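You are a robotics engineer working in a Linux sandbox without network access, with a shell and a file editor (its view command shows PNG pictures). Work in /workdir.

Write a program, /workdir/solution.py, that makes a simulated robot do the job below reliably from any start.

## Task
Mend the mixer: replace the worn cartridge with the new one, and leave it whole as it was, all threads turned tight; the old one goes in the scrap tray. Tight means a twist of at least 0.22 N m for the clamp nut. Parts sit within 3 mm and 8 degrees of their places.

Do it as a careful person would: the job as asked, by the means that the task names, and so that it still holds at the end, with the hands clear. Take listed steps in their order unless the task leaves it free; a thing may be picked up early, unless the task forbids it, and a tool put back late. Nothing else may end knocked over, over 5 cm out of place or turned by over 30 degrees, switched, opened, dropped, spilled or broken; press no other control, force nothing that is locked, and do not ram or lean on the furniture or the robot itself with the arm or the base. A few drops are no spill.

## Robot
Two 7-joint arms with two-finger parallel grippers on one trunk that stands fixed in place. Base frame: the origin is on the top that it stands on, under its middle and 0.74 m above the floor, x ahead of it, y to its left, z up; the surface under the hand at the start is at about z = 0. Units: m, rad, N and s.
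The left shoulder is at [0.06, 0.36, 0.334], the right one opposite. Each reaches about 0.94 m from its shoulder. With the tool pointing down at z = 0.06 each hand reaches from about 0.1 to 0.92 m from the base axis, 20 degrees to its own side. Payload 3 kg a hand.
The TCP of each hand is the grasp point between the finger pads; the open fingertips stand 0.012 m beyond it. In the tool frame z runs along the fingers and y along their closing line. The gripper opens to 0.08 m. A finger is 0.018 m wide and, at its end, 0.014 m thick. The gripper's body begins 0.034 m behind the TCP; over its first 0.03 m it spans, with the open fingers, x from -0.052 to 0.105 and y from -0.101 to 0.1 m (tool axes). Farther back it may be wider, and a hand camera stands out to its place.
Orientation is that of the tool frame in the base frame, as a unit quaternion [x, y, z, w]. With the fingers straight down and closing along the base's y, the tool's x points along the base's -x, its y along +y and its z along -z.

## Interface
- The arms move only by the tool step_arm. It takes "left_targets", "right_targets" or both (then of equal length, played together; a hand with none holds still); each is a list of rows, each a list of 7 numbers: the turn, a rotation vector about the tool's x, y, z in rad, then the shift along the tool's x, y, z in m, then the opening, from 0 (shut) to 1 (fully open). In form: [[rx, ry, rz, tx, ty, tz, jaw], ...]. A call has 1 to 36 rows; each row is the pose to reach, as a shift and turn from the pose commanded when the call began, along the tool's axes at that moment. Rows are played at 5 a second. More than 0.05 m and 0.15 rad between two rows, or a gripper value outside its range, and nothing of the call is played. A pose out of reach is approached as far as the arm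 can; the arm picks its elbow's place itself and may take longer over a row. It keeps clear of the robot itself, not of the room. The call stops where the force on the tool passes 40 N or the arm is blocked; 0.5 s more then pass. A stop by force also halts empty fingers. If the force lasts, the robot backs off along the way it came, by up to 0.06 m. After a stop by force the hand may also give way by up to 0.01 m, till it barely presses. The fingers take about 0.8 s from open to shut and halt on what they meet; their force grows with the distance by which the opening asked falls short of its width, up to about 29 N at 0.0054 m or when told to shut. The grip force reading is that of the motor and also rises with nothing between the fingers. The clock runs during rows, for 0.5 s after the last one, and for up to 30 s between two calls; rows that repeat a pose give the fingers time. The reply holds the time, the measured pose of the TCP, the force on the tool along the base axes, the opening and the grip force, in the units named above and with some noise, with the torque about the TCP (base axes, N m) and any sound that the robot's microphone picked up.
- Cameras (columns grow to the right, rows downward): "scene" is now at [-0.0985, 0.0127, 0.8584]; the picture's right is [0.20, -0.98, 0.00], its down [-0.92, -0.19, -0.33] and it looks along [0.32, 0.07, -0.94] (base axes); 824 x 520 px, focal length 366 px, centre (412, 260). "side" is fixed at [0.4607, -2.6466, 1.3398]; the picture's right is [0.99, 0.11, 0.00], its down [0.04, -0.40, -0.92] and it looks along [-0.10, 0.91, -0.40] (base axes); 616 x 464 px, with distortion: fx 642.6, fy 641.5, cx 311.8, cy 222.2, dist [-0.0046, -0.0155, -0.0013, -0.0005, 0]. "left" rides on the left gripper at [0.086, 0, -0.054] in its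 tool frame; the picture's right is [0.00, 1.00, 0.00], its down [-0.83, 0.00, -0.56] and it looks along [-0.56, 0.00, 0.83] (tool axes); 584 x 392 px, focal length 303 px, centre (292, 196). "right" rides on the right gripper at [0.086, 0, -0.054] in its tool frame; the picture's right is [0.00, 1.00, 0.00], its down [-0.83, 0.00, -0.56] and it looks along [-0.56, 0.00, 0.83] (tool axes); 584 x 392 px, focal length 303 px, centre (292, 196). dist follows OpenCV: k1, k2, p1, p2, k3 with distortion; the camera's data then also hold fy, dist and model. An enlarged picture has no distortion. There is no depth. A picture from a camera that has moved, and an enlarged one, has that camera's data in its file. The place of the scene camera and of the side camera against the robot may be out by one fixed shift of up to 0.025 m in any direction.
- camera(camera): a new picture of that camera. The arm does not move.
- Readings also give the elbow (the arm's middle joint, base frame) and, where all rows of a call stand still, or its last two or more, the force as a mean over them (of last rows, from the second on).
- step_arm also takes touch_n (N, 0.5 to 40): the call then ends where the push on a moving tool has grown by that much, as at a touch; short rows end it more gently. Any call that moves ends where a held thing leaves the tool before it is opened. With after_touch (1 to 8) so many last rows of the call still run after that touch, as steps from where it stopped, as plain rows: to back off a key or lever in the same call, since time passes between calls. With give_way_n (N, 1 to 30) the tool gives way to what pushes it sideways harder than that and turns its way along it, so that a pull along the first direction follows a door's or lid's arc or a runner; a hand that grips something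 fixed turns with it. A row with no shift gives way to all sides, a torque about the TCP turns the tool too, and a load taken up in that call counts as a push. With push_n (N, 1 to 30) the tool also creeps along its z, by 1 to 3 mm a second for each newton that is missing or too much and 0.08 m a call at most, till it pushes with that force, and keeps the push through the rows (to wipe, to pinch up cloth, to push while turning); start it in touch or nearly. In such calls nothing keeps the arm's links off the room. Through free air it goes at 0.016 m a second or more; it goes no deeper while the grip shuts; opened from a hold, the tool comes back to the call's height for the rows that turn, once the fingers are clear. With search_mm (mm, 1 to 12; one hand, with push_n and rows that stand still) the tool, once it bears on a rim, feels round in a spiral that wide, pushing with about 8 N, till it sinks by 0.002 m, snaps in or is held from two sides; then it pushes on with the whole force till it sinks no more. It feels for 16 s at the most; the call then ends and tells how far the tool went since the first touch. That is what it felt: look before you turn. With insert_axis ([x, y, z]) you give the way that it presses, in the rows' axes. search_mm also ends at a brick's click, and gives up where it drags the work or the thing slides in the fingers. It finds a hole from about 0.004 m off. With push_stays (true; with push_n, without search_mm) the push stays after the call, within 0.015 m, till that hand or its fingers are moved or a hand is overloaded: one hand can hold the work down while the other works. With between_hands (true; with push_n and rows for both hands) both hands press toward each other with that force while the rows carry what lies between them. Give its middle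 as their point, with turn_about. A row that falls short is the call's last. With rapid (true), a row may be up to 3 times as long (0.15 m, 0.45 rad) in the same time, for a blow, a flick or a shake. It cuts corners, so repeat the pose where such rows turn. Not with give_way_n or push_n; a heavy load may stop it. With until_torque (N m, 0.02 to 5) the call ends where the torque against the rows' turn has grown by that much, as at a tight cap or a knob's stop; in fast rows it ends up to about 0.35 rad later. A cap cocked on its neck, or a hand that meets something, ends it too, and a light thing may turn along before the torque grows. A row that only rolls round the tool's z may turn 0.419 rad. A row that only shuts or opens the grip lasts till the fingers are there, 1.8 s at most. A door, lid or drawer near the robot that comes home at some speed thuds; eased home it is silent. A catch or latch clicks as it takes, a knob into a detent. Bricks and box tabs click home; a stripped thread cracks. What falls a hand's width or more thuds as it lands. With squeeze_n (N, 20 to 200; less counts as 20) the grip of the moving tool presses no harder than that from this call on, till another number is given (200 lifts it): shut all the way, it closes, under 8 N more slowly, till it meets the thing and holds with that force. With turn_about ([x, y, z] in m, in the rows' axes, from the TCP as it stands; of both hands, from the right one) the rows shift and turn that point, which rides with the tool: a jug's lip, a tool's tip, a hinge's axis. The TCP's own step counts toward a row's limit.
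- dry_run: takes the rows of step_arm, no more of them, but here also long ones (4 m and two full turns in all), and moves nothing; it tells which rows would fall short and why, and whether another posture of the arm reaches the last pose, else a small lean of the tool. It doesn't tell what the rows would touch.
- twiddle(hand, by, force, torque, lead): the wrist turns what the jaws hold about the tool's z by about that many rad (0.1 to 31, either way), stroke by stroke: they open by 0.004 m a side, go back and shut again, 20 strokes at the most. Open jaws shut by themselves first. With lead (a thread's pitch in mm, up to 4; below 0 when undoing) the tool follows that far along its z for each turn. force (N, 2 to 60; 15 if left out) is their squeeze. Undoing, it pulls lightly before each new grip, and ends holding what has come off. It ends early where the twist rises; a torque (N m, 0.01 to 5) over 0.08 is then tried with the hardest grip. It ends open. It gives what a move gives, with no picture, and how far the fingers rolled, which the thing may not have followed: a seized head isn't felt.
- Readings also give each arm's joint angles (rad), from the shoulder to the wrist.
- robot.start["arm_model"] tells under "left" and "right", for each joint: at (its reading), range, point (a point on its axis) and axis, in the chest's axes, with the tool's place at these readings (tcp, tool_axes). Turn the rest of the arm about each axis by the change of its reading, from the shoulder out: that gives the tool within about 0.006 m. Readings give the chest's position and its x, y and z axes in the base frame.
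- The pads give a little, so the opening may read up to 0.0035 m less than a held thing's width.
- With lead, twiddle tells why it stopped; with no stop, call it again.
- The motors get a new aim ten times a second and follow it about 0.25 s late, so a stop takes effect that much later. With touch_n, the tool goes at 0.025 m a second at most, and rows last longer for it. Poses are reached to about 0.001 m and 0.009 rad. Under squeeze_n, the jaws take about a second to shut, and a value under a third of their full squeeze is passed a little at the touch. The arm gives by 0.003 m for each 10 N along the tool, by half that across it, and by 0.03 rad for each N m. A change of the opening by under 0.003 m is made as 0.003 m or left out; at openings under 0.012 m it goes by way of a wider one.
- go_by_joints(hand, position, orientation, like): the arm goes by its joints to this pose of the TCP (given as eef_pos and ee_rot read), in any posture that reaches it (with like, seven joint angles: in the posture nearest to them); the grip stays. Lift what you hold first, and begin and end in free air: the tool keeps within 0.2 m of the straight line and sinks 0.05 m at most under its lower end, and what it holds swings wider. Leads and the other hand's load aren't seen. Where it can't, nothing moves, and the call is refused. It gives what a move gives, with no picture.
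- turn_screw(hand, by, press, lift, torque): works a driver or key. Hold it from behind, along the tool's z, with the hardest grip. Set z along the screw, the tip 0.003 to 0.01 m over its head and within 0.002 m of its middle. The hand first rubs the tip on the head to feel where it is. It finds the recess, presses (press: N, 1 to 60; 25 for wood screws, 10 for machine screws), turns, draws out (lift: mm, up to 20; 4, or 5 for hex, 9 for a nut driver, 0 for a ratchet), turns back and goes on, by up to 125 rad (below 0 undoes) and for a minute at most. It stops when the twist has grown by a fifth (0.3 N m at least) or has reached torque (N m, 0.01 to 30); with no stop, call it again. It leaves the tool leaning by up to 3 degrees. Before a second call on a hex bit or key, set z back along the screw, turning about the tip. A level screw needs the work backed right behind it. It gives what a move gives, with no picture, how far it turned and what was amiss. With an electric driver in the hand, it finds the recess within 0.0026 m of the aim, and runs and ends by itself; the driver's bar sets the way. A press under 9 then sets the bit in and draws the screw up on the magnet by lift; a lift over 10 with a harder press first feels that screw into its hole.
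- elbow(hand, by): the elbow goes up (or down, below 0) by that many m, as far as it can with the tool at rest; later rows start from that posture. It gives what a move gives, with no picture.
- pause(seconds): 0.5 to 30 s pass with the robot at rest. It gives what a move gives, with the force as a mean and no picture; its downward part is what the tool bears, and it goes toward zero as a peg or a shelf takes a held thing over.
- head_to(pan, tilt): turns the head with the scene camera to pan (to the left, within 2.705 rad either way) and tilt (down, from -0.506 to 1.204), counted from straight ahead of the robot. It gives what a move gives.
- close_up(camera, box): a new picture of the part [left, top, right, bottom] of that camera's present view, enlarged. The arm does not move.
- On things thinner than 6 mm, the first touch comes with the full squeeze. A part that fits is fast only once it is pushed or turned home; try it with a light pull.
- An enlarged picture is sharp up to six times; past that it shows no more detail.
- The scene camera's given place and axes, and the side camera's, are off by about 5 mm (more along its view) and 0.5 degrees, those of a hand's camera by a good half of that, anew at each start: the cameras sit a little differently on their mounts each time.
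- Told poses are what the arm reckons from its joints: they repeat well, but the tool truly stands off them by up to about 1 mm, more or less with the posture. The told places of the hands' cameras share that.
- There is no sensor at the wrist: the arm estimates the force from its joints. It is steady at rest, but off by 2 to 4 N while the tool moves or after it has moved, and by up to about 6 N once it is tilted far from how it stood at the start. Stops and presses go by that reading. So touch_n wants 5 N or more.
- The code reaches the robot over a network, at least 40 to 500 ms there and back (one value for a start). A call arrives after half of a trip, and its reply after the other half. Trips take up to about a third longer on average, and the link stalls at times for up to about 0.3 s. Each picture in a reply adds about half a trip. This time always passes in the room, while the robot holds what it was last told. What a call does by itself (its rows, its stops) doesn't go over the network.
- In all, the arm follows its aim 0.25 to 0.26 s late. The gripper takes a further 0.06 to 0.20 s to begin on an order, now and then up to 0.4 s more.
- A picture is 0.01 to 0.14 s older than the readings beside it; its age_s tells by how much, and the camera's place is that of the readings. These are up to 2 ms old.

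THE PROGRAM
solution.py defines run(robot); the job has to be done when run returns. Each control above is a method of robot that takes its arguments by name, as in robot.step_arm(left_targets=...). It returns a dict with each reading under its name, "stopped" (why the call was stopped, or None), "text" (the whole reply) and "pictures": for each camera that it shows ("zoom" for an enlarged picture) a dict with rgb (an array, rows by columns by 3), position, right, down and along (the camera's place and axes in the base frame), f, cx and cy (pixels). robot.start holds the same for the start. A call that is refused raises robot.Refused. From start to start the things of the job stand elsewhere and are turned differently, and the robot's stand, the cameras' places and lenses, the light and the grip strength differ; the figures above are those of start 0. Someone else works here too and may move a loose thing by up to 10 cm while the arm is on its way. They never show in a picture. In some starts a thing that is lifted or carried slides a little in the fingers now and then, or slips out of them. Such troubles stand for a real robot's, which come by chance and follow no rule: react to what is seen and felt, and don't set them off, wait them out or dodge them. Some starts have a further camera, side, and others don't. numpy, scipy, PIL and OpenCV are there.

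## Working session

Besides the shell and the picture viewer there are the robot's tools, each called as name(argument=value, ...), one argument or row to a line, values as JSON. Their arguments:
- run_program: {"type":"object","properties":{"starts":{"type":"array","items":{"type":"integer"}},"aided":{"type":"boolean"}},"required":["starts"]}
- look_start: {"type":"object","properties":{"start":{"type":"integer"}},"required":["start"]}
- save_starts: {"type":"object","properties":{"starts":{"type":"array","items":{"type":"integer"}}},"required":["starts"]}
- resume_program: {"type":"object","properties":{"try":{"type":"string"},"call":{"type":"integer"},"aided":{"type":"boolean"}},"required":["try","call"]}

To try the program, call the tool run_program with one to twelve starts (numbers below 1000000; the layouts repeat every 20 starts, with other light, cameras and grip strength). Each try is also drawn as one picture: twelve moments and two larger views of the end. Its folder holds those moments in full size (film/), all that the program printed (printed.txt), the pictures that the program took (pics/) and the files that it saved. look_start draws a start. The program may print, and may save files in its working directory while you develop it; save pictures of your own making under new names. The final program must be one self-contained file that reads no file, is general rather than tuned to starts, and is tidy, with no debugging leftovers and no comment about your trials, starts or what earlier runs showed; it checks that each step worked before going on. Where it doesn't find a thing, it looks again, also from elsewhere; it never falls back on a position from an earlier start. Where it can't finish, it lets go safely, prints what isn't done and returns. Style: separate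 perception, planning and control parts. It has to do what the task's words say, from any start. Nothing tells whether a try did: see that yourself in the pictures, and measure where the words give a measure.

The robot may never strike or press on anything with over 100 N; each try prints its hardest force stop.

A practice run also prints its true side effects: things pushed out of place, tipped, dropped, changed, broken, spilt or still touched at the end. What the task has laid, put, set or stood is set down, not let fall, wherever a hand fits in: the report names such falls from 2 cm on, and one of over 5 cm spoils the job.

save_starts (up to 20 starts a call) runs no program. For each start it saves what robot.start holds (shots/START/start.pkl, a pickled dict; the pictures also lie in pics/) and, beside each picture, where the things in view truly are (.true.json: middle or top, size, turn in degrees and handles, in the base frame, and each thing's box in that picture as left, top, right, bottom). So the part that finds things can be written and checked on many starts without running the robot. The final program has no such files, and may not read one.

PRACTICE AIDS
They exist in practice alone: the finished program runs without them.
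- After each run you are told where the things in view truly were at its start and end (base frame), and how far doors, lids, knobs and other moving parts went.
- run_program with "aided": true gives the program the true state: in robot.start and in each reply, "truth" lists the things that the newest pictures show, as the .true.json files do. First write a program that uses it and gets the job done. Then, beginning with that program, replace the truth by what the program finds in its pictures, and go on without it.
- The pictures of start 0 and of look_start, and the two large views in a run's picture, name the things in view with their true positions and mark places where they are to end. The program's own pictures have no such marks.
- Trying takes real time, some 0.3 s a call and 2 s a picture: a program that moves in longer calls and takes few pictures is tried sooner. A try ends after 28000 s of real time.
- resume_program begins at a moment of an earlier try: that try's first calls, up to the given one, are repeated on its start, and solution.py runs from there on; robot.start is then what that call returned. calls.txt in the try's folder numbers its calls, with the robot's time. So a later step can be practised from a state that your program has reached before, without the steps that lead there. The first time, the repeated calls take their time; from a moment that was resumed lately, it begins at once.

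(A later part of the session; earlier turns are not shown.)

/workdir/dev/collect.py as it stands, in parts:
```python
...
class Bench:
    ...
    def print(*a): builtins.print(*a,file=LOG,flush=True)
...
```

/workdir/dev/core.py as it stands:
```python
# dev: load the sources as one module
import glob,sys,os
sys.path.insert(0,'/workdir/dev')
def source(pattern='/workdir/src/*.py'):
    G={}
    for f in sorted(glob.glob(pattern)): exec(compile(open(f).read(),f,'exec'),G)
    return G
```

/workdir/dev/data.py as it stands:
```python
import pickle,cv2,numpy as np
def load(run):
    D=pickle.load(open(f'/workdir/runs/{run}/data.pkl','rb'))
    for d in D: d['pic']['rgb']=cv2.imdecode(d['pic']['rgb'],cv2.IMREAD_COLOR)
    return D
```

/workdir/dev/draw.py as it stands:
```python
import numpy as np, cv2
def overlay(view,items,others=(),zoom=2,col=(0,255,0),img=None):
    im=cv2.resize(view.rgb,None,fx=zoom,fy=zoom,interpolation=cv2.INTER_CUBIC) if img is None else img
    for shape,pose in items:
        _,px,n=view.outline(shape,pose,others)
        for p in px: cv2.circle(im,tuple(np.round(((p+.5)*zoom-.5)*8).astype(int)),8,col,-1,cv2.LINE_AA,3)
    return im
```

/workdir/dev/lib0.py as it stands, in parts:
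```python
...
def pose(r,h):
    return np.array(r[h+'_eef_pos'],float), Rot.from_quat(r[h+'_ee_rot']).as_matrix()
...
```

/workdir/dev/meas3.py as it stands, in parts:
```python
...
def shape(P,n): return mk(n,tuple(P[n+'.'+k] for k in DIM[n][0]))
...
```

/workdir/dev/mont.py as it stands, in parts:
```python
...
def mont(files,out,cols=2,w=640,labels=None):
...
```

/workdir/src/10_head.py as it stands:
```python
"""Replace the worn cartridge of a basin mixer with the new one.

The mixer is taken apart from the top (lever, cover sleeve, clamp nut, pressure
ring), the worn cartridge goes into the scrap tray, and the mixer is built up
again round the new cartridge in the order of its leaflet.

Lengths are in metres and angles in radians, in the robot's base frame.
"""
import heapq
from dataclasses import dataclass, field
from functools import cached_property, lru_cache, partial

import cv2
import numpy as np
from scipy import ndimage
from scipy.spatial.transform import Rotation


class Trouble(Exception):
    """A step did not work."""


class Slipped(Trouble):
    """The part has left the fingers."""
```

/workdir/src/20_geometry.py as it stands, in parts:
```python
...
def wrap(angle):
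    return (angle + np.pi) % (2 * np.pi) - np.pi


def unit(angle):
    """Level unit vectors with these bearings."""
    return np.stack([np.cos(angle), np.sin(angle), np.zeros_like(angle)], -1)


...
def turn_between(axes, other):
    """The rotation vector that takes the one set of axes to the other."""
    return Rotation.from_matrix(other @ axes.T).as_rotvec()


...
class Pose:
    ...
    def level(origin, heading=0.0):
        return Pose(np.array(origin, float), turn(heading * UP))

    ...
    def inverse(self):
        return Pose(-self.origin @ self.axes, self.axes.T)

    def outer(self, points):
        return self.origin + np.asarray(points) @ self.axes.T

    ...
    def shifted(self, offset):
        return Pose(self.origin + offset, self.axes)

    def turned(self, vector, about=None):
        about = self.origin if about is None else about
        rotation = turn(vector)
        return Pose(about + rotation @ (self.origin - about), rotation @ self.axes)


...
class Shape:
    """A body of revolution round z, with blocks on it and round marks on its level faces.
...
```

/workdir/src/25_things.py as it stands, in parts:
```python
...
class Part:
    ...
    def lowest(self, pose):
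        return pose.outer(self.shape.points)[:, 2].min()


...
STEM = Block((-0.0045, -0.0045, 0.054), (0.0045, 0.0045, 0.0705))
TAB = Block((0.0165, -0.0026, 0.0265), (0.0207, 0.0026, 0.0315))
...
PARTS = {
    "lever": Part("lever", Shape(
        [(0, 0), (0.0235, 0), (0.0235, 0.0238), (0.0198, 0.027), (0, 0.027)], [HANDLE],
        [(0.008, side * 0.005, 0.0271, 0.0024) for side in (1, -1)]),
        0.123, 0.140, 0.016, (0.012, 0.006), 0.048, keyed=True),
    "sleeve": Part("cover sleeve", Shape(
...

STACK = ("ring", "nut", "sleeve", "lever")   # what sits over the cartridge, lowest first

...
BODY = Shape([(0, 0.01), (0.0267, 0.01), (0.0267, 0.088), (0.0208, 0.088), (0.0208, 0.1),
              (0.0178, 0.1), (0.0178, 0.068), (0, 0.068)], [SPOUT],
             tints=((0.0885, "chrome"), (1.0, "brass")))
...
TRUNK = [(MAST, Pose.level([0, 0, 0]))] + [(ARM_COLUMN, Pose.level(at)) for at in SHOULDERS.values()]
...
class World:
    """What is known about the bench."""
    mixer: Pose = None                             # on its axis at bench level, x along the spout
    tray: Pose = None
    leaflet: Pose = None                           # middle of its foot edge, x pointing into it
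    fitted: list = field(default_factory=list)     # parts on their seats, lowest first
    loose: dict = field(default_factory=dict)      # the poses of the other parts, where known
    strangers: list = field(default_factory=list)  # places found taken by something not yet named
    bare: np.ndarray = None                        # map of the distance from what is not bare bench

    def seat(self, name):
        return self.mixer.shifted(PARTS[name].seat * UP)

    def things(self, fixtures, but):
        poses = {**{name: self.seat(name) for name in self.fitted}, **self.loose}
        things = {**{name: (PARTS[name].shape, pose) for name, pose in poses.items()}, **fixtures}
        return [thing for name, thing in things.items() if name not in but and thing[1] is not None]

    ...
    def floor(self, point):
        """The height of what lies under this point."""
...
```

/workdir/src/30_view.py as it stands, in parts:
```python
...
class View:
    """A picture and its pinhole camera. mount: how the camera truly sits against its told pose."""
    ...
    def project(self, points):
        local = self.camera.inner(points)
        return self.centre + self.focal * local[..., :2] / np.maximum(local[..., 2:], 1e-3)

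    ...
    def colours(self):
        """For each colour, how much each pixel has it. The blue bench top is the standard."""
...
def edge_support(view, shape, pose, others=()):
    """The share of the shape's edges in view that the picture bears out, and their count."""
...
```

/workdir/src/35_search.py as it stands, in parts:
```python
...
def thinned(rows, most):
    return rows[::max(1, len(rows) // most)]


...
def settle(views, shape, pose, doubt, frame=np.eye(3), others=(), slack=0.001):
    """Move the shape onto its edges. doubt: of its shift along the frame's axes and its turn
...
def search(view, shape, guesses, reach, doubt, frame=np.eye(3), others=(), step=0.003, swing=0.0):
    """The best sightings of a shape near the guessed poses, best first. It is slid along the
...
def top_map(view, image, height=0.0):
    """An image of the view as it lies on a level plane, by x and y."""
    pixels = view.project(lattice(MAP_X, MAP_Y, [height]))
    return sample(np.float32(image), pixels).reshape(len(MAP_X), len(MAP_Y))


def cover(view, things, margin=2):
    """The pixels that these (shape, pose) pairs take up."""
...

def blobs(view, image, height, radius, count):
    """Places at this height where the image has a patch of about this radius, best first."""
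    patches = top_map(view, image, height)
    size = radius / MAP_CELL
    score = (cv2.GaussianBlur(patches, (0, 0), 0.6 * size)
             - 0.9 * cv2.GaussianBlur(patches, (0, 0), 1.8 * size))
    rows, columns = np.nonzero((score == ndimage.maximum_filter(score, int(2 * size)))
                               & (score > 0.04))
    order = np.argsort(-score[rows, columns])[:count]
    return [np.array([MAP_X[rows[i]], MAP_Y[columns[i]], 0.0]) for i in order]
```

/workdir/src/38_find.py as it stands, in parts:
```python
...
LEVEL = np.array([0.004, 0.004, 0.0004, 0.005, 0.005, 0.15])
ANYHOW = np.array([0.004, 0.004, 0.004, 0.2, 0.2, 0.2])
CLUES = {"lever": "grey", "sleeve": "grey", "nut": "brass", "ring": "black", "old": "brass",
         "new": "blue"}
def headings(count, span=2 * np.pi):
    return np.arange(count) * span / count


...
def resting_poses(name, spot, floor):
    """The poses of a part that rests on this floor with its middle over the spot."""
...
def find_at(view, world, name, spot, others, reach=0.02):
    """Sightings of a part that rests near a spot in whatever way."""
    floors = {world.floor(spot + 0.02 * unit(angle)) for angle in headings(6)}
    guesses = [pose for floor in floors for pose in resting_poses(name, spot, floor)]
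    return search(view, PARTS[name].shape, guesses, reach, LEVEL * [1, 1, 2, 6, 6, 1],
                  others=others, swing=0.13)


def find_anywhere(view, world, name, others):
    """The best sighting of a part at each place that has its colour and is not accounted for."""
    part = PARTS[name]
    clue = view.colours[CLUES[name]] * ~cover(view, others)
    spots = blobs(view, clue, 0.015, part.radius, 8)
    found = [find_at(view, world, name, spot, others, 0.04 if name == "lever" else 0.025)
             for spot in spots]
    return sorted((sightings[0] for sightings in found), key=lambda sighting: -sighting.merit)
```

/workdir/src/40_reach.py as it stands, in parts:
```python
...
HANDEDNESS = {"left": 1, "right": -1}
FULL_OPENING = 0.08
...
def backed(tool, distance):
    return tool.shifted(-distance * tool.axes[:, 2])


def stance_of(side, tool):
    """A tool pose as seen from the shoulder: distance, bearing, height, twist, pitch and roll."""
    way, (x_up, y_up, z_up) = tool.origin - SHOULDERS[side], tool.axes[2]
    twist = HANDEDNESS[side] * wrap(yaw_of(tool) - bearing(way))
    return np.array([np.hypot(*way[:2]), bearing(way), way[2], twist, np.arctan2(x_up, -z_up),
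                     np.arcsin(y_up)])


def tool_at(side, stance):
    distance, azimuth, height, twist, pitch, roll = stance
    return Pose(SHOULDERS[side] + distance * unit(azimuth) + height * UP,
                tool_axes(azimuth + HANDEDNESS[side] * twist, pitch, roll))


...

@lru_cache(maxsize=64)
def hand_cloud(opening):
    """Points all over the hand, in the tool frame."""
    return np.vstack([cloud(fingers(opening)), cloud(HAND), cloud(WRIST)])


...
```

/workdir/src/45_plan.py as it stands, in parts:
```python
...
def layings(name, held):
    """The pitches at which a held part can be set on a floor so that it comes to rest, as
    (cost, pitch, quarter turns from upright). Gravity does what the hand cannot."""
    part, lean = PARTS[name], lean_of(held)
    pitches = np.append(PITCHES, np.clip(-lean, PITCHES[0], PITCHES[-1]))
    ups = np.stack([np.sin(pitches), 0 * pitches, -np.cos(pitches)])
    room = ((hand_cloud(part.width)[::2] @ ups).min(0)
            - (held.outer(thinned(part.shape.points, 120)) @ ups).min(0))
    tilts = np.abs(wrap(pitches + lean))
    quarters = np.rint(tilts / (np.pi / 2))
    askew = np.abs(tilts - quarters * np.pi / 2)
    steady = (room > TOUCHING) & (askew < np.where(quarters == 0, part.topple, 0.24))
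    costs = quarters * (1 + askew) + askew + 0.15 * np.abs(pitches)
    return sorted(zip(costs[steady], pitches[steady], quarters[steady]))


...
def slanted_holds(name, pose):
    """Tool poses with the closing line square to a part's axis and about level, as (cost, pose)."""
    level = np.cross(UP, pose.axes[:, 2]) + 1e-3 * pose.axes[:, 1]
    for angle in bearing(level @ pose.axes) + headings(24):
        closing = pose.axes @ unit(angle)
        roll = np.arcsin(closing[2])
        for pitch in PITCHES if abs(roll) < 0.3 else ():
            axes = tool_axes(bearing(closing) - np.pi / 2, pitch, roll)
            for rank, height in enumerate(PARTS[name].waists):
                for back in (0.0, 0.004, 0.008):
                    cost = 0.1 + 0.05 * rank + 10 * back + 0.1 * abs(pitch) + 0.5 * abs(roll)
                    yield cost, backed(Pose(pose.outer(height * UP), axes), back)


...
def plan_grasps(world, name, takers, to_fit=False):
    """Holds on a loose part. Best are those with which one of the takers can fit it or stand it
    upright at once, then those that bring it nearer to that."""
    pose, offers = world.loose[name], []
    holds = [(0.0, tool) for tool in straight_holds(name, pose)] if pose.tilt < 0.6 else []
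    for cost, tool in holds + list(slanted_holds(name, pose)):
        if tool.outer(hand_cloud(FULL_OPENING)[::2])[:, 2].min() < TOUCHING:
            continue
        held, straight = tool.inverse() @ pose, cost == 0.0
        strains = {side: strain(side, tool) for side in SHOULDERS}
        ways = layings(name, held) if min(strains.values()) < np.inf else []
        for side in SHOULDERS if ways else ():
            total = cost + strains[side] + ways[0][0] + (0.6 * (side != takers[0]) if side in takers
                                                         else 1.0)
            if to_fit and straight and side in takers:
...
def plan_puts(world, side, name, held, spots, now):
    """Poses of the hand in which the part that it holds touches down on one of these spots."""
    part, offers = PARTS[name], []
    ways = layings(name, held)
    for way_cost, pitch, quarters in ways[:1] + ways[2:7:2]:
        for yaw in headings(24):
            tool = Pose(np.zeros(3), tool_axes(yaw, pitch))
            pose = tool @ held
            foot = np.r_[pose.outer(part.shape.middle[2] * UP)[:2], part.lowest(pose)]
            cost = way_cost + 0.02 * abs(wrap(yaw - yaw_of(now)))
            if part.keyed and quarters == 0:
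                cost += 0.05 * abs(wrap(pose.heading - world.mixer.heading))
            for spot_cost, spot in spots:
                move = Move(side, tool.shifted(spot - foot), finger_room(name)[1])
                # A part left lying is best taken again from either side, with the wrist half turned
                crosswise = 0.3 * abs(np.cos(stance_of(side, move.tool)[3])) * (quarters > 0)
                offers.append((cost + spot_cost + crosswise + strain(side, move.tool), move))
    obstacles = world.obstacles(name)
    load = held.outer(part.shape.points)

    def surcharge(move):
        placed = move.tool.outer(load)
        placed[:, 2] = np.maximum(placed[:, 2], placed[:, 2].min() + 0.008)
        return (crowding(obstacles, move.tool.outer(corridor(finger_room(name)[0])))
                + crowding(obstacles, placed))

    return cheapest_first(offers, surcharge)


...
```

```bash
cd /workdir && python3 - <<'P'
p='/workdir/src/10_head.py'; s=open(p).read()
s=s.replace("from scipy.spatial.transform import Rotation","from scipy.spatial import ConvexHull\nfrom scipy.spatial.transform import Rotation")
open(p,'w').write(s)
p='/workdir/src/40_reach.py'; s=open(p).read()
s=s.replace('''@lru_cache(maxsize=64)
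def corridor''','''@lru_cache(maxsize=1)
def hand_corners():
    """The points of the hand that can be its lowest."""
    points = hand_cloud(FULL_OPENING)
    return points[ConvexHull(points).vertices]


@lru_cache(maxsize=64)
def corridor''')
s=s.replace("np.arcsin(y_up)])","np.arcsin(np.clip(y_up, -1, 1))])")
open(p,'w').write(s)
p='/workdir/src/45_plan.py'; s=open(p).read()
s=s.replace("""    room = ((hand_cloud(part.width)[::2] @ ups).min(0)
            - (held.outer(thinned(part.shape.points, 120)) @ ups).min(0))
""","""    room = (hand_corners() @ ups).min(0) - (held.outer(part.shape.points) @ ups).min(0)
""")
s=s.replace("tool.outer(hand_cloud(FULL_OPENING)[::2])[:, 2].min()","tool.outer(hand_corners())[:, 2].min()")
s=s.replace("roll = np.arcsin(closing[2])","roll = np.arcsin(np.clip(closing[2], -1, 1))")
s=s.replace("ways[:1] + ways[2:7:2]","ways[:2] + ways[3:8:2]")
open(p,'w').write(s)
P
cat > src/50_control.py <<'E'
# =============================================================================
# Control: one arm's moves, grips and touches
# =============================================================================

class Arm:
    """One arm. Rows are counted from where the tool is measured to be, so that each call takes
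    out what the last one left over."""
    ROWS_A_CALL = 22

    def __init__(self, robot, side):
        self.robot, self.side = robot, side
        self.sounds = ""
        self.read(robot.start)
        self.jaw = min(1.0, self.opening / FULL_OPENING)

    def read(self, reply):
        def reading(name):
            return reply[f"{self.side}_{name}"]

        self.tool = Pose(np.array(reading("eef_pos"), float),
                         Rotation.from_quat(reading("ee_rot")).as_matrix())
        self.opening, self.joints = reading("opening"), reading("joint angles")
        self.sounds += "".join(line for line in reply["text"].splitlines() if line.startswith("heard"))

    @property
    def stance(self):
        stance = stance_of(self.side, self.tool)
        stance[3] = self.joints[6] + wrap(stance[3] - self.joints[6])
        return stance

    def call(self, control, **arguments):
        """Use one of the robot's controls. Gives why it stopped, or an empty text."""
        try:
            reply = getattr(self.robot, control)(**arguments)
        except self.robot.Refused as refusal:
            raise Trouble(f"the {self.side} arm refused a move: {refusal}") from refusal
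        self.read(reply)
        stop = reply["stopped"] or ""
        if "left the tool" in stop:
            raise Slipped(f"a part slipped out of the {self.side} hand")
        if "out of reach" in reply["text"]:
            raise Trouble(f"the {self.side} arm fell short")
        return stop

    def rows(self, poses):
        steps = [self.tool.inverse() @ pose for pose in poses]
        return {f"{self.side}_targets": [
            [*map(float, Rotation.from_matrix(step.axes).as_rotvec()), *map(float, step.origin),
             float(self.jaw)] for step in steps]}

    def can_follow(self, poses):
        picks = np.unique(np.linspace(0, len(poses) - 1, 34).round().astype(int))
        try:
            return "fall short" not in self.robot.dry_run(**self.rows([poses[i] for i in picks]))["text"]
        except self.robot.Refused:
            return False

    def follow(self, poses, touch=None):
        """Go through these poses. With touch (N) the move ends at that push; tells whether it did."""
        options = {} if touch is None else {"touch_n": touch}
        for first in range(0, len(poses), self.ROWS_A_CALL):
            stop = self.call("step_arm", **self.rows(poses[first:first + self.ROWS_A_CALL]), **options)
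            if "as much as was asked" in stop:
                return True
            if stop:
                raise Trouble(f"the {self.side} hand was stopped: {stop}")
        return False

    def travel(self, poses, opening=None):
        """Go through these poses and come to rest, opening an empty hand on the way."""
        if opening is not None:
            self.jaw = opening / FULL_OPENING
        self.follow(poses + poses[-1:] * 2)

    def line_to(self, goal, stride=0.025):
        way, swing = goal.origin - self.tool.origin, turn_between(self.tool.axes, goal.axes)
        count = int(max(np.linalg.norm(way) / stride, np.linalg.norm(swing) / 0.1)) + 1
        return [self.tool.turned(share * swing).shifted(share * way)
                for share in np.arange(1, count + 1) / count]

    def move_to(self, goal, stride=0.025):
        self.travel(self.line_to(goal, stride))

    def feel_to(self, goal, force=7.0, stride=0.002):
        """Go slowly and straight toward a pose. Tells whether something stopped the tool."""
        return self.follow(self.line_to(goal, stride), force)

    def close_in(self, goal, steps=3):
        """Come to a pose along the tool, ending in short steps that each correct the last."""
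        for left in range(steps, -1, -1):
            if self.feel_to(backed(goal, 0.003 * left), 14.0, 0.005):
                raise Trouble(f"the {self.side} hand met something on its way in")

    def set_opening(self, opening, wait=0):
        self.jaw = min(1.0, opening / FULL_OPENING)
        self.follow([self.tool] * (1 + wait))

    def press(self, force, **options):
        """Push along the tool with this force, standing still otherwise."""
        self.call("step_arm", **self.rows([self.tool] * 5), push_n=force, **options)

    def press_and_twist(self, force, angles):
        """Push along the tool while it turns about its axis through these angles."""
        turns = [self.tool.turned(angle * self.tool.axes[:, 2]) for angle in angles]
        self.call("step_arm", **self.rows(turns), push_n=force)

    def twiddle(self, **options):
        stop = self.call("twiddle", hand=self.side, **options)
        self.jaw = 0.0 if "still held" in stop else min(1.0, self.opening / FULL_OPENING)
        return stop

    def raise_elbow(self):
        """Bring an elbow that has swung aside back over the line of reach."""
        if abs(self.joints[2]) > 0.35:
            self.call("elbow", hand=self.side, by=0.2)

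    def straighten(self):
        """Take the plainest posture on the spot, pointing down with the wrist untwisted."""
        distance, azimuth, height = self.stance[:3]
        tool = tool_at(self.side, [np.clip(distance, 0.36, 0.6), azimuth, height, 0, 0, 0])
        self.call("go_by_joints", hand=self.side, position=[*map(float, tool.origin)],
                  orientation=[*map(float, Rotation.from_matrix(tool.axes).as_quat())],
                  like=[-HANDEDNESS[self.side] * float(azimuth), 0.0, 0.0, 2.5, 0.0, 0.9, 0.0])

    def pause(self, seconds):
        self.call("pause", seconds=seconds)
E
cat > dev/t_key.py <<'E'
from core import source
import numpy as np, cv2, time
from mont import mont
from draw import overlay
from data import load
G=source('/workdir/src/[123]*.py'); globals().update(G)
np.set_printoptions(suppress=True,precision=2,linewidth=170)
ims=[]
for run in ('016_start3','016_start4','016_start5'):
    D=load(run)
    for d in D:
        if d['tag']=='table new':
            t=[t for t in d['truth'] if t['name']=='new cartridge'][0]; h=np.radians(t['yaw']-90)
            tp=Pose.level(np.array([*t['centre'][:2],0])-unit(h)*.0015,h); v=View(d['pic'])
            s=search(v,PARTS['new'].shape,[tp],.012,LEVEL*[1,1,8,1,1,.01])[0]
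            im=overlay(v,[(Shape(blocks=[STEM,TAB],spacing=.002),s.pose)],zoom=2); c=v.project(s.pose.outer([0,0,.04]))*2
            ims.append(im[max(0,int(c[1])-330):int(c[1])+330,int(c[0])-260:int(c[0])+260])
mont(ims,'/workdir/m.png',5,330)
E
cd dev && python3 t_key.py
```

```text
(no output)
```

View /workdir/m.png

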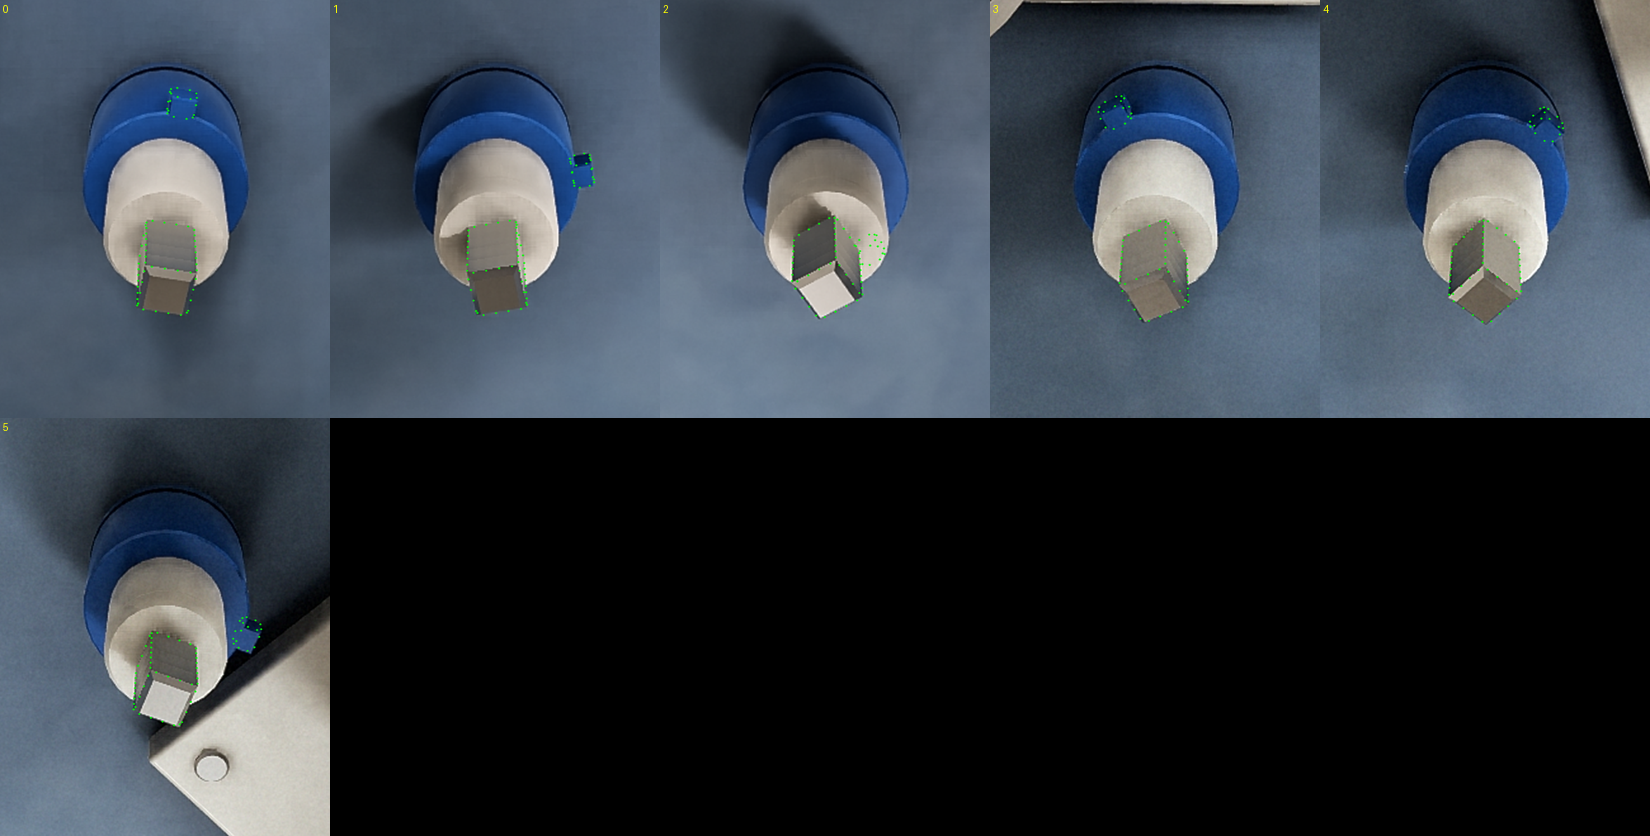

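```bash
cd /workdir && python3 - <<'P'
p='/workdir/src/25_things.py'; s=open(p).read()
s=s.replace('''STACK = (''','''STEM_ALONE, TAB_ALONE = (Shape(blocks=[block], spacing=0.0008) for block in (STEM, TAB))
STACK = (''')
open(p,'w').write(s)
p='/workdir/src/38_find.py'; s=open(p).read()
s=s[:s.index('def find_anywhere')]+'''def find_on_mixer(view, world, name, others):
    """Sightings of a part that is on its seat, or caught or perched above it."""
    part, guesses = PARTS[name], []
    angles = headings({"lever": 24, "old": 3, "new": 3}.get(name, 1))
    for height in np.arange(part.seat, max(part.entry, world.summit) + 0.003, 0.004):
        guesses += [world.mixer.shifted(height * UP).turned(angle * UP) for angle in angles]
    if name != "lever":
        guesses += [guess.turned(tilt * unit(angle), guess.outer(part.shape.middle))
                    for guess in guesses[len(angles)::len(angles)] for tilt in (0.25, 0.55)
                    for angle in headings(8)]
    return search(view, part.shape, guesses, 0.004, ANYHOW * 0.5, others=others, step=0.002,
                  swing=0.13)


def find_leaning(view, world, name, spot, others):
    """Sightings of a part near a spot that is propped up on something."""
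    part, guesses = PARTS[name], []
    for resting in list(resting_poses(name, spot, 0.0))[::2 if name == "lever" else 1]:
        for tilt in (0.3, 0.6) if name == "ring" else (0.35,):
            for angle in headings(8 if resting.tilt < 0.1 or resting.tilt > 3.1 else 4):
                pose = resting.turned(tilt * unit(resting.heading + angle),
                                      resting.outer(part.shape.middle))
                guesses.append(pose.shifted((world.floor(spot) / 2 - part.lowest(pose)) * UP))
    return search(view, part.shape, guesses, 0.016, ANYHOW, others=others, step=0.004, swing=0.13)


def find_anywhere(view, world, name, others):
    """The best sighting of a part on the mixer, and at each place on the bench that has its colour
    and is not accounted for."""
    clue = view.colours[CLUES[name]] * ~cover(view, others + TRUNK)
    spots = blobs(view, clue, 0.015, PARTS[name].radius, 6, world.bench)
    found = [find_at(view, world, name, spot, others, 0.04 if name == "lever" else 0.025)
             for spot in spots] + [find_on_mixer(view, world, name, others)]
    return sorted((sightings[0] for sightings in found), key=lambda sighting: -sighting.merit)


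def turn_to_tab(views, name, pose, others):
    """A cartridge's pose with x toward its tab, and by how many edge points that quarter leads.
    The square stem tells the heading but for quarter turns."""
    shape = PARTS[name].shape

    def evidence(detail, angle):
        turned = pose.turned(angle * pose.axes[:, 2])
        found = [edge_support(view, detail, turned, [*others, (shape, turned)]) for view in views]
        return sum((support - 0.25) * count for support, count in found)

    quarter = max(headings(30, np.pi / 2), key=partial(evidence, STEM_ALONE))
    angles = quarter + headings(4)
    scores = np.array([max(evidence(TAB_ALONE, angle + slack) for slack in (-0.05, 0.0, 0.05))
                       for angle in angles])
    return pose.turned(angles[scores.argmax()] * pose.axes[:, 2]), np.diff(np.sort(scores))[-1]
'''
open(p,'w').write(s)
p='/workdir/src/35_search.py'; s=open(p).read()
s=s.replace('''def blobs(view, image, height, radius, count):
    """Places at this height where the image has a patch of about this radius, best first."""
    patches = top_map(view, image, height)
''','''def blobs(view, image, height, radius, count, region=1.0):
    """Places at this height where the image has a patch of about this radius, best first."""
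    patches = top_map(view, image, height) * np.float32(region)
''')
open(p,'w').write(s)
p='/workdir/src/25_things.py'; s=open(p).read()
s=s.replace('''    bare: np.ndarray = None                        # map of the distance from what is not bare bench
''','''    bench: np.ndarray = None                       # map of the bench top
    bare: np.ndarray = None                        # map of the distance from what is not bare bench

    @property
    def summit(self):
        """The height of the mixer as it stands."""
        return max([BODY.high[2]] + [PARTS[name].seat + PARTS[name].height for name in self.fitted])
''')
open(p,'w').write(s)
P
cat > dev/t_key.py <<'E'
from core import source
import numpy as np, cv2, time
from data import load
G=source('/workdir/src/[123]*.py'); globals().update(G)
np.set_printoptions(suppress=True,precision=2,linewidth=170)
for run in ('016_start3','016_start4','016_start5'):
    D=load(run)
    for d in D:
        if d['tag'] in('table new','table old'):
            n=d['tag'][6:]; t=[t for t in d['truth'] if t['name']=={'new':'new cartridge','old':'worn cartridge'}[n]][0]; h=np.radians(t['yaw']-90)
            tp=Pose.level(np.array([*t['centre'][:2],0])-unit(h)*.0015,0); v=View(d['pic'])
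            s=search(v,PARTS[n].shape,[tp],.012,LEVEL*[1,1,8,1,1,.01])[0]; t0=time.time()
            p,lead=turn_to_tab([v],n,s.pose,[]); q=settle([v],PARTS[n].shape,p,LEVEL)
            print(run,n,round(np.degrees(wrap(p.heading-h)),1),round(np.degrees(wrap(q.heading-h)),1),round(lead,1),round(time.time()-t0,1))
E
cd dev && python3 t_key.py
```

```text
016_start3 new 1.0 -0.2 0.1 0.0
016_start3 new 1.0 -0.2 10.6 0.0
016_start3 new 1.0 0.0 5.1 0.0
016_start4 new -0.0 -0.7 2.6 0.0
016_start4 new 0.0 -1.0 4.4 0.0
016_start4 new 0.0 -1.0 5.0 0.0
016_start4 old 0.0 0.0 7.8 0.0
016_start4 old 0.0 0.3 5.5 0.0
016_start4 old 0.0 0.1 7.6 0.0
```

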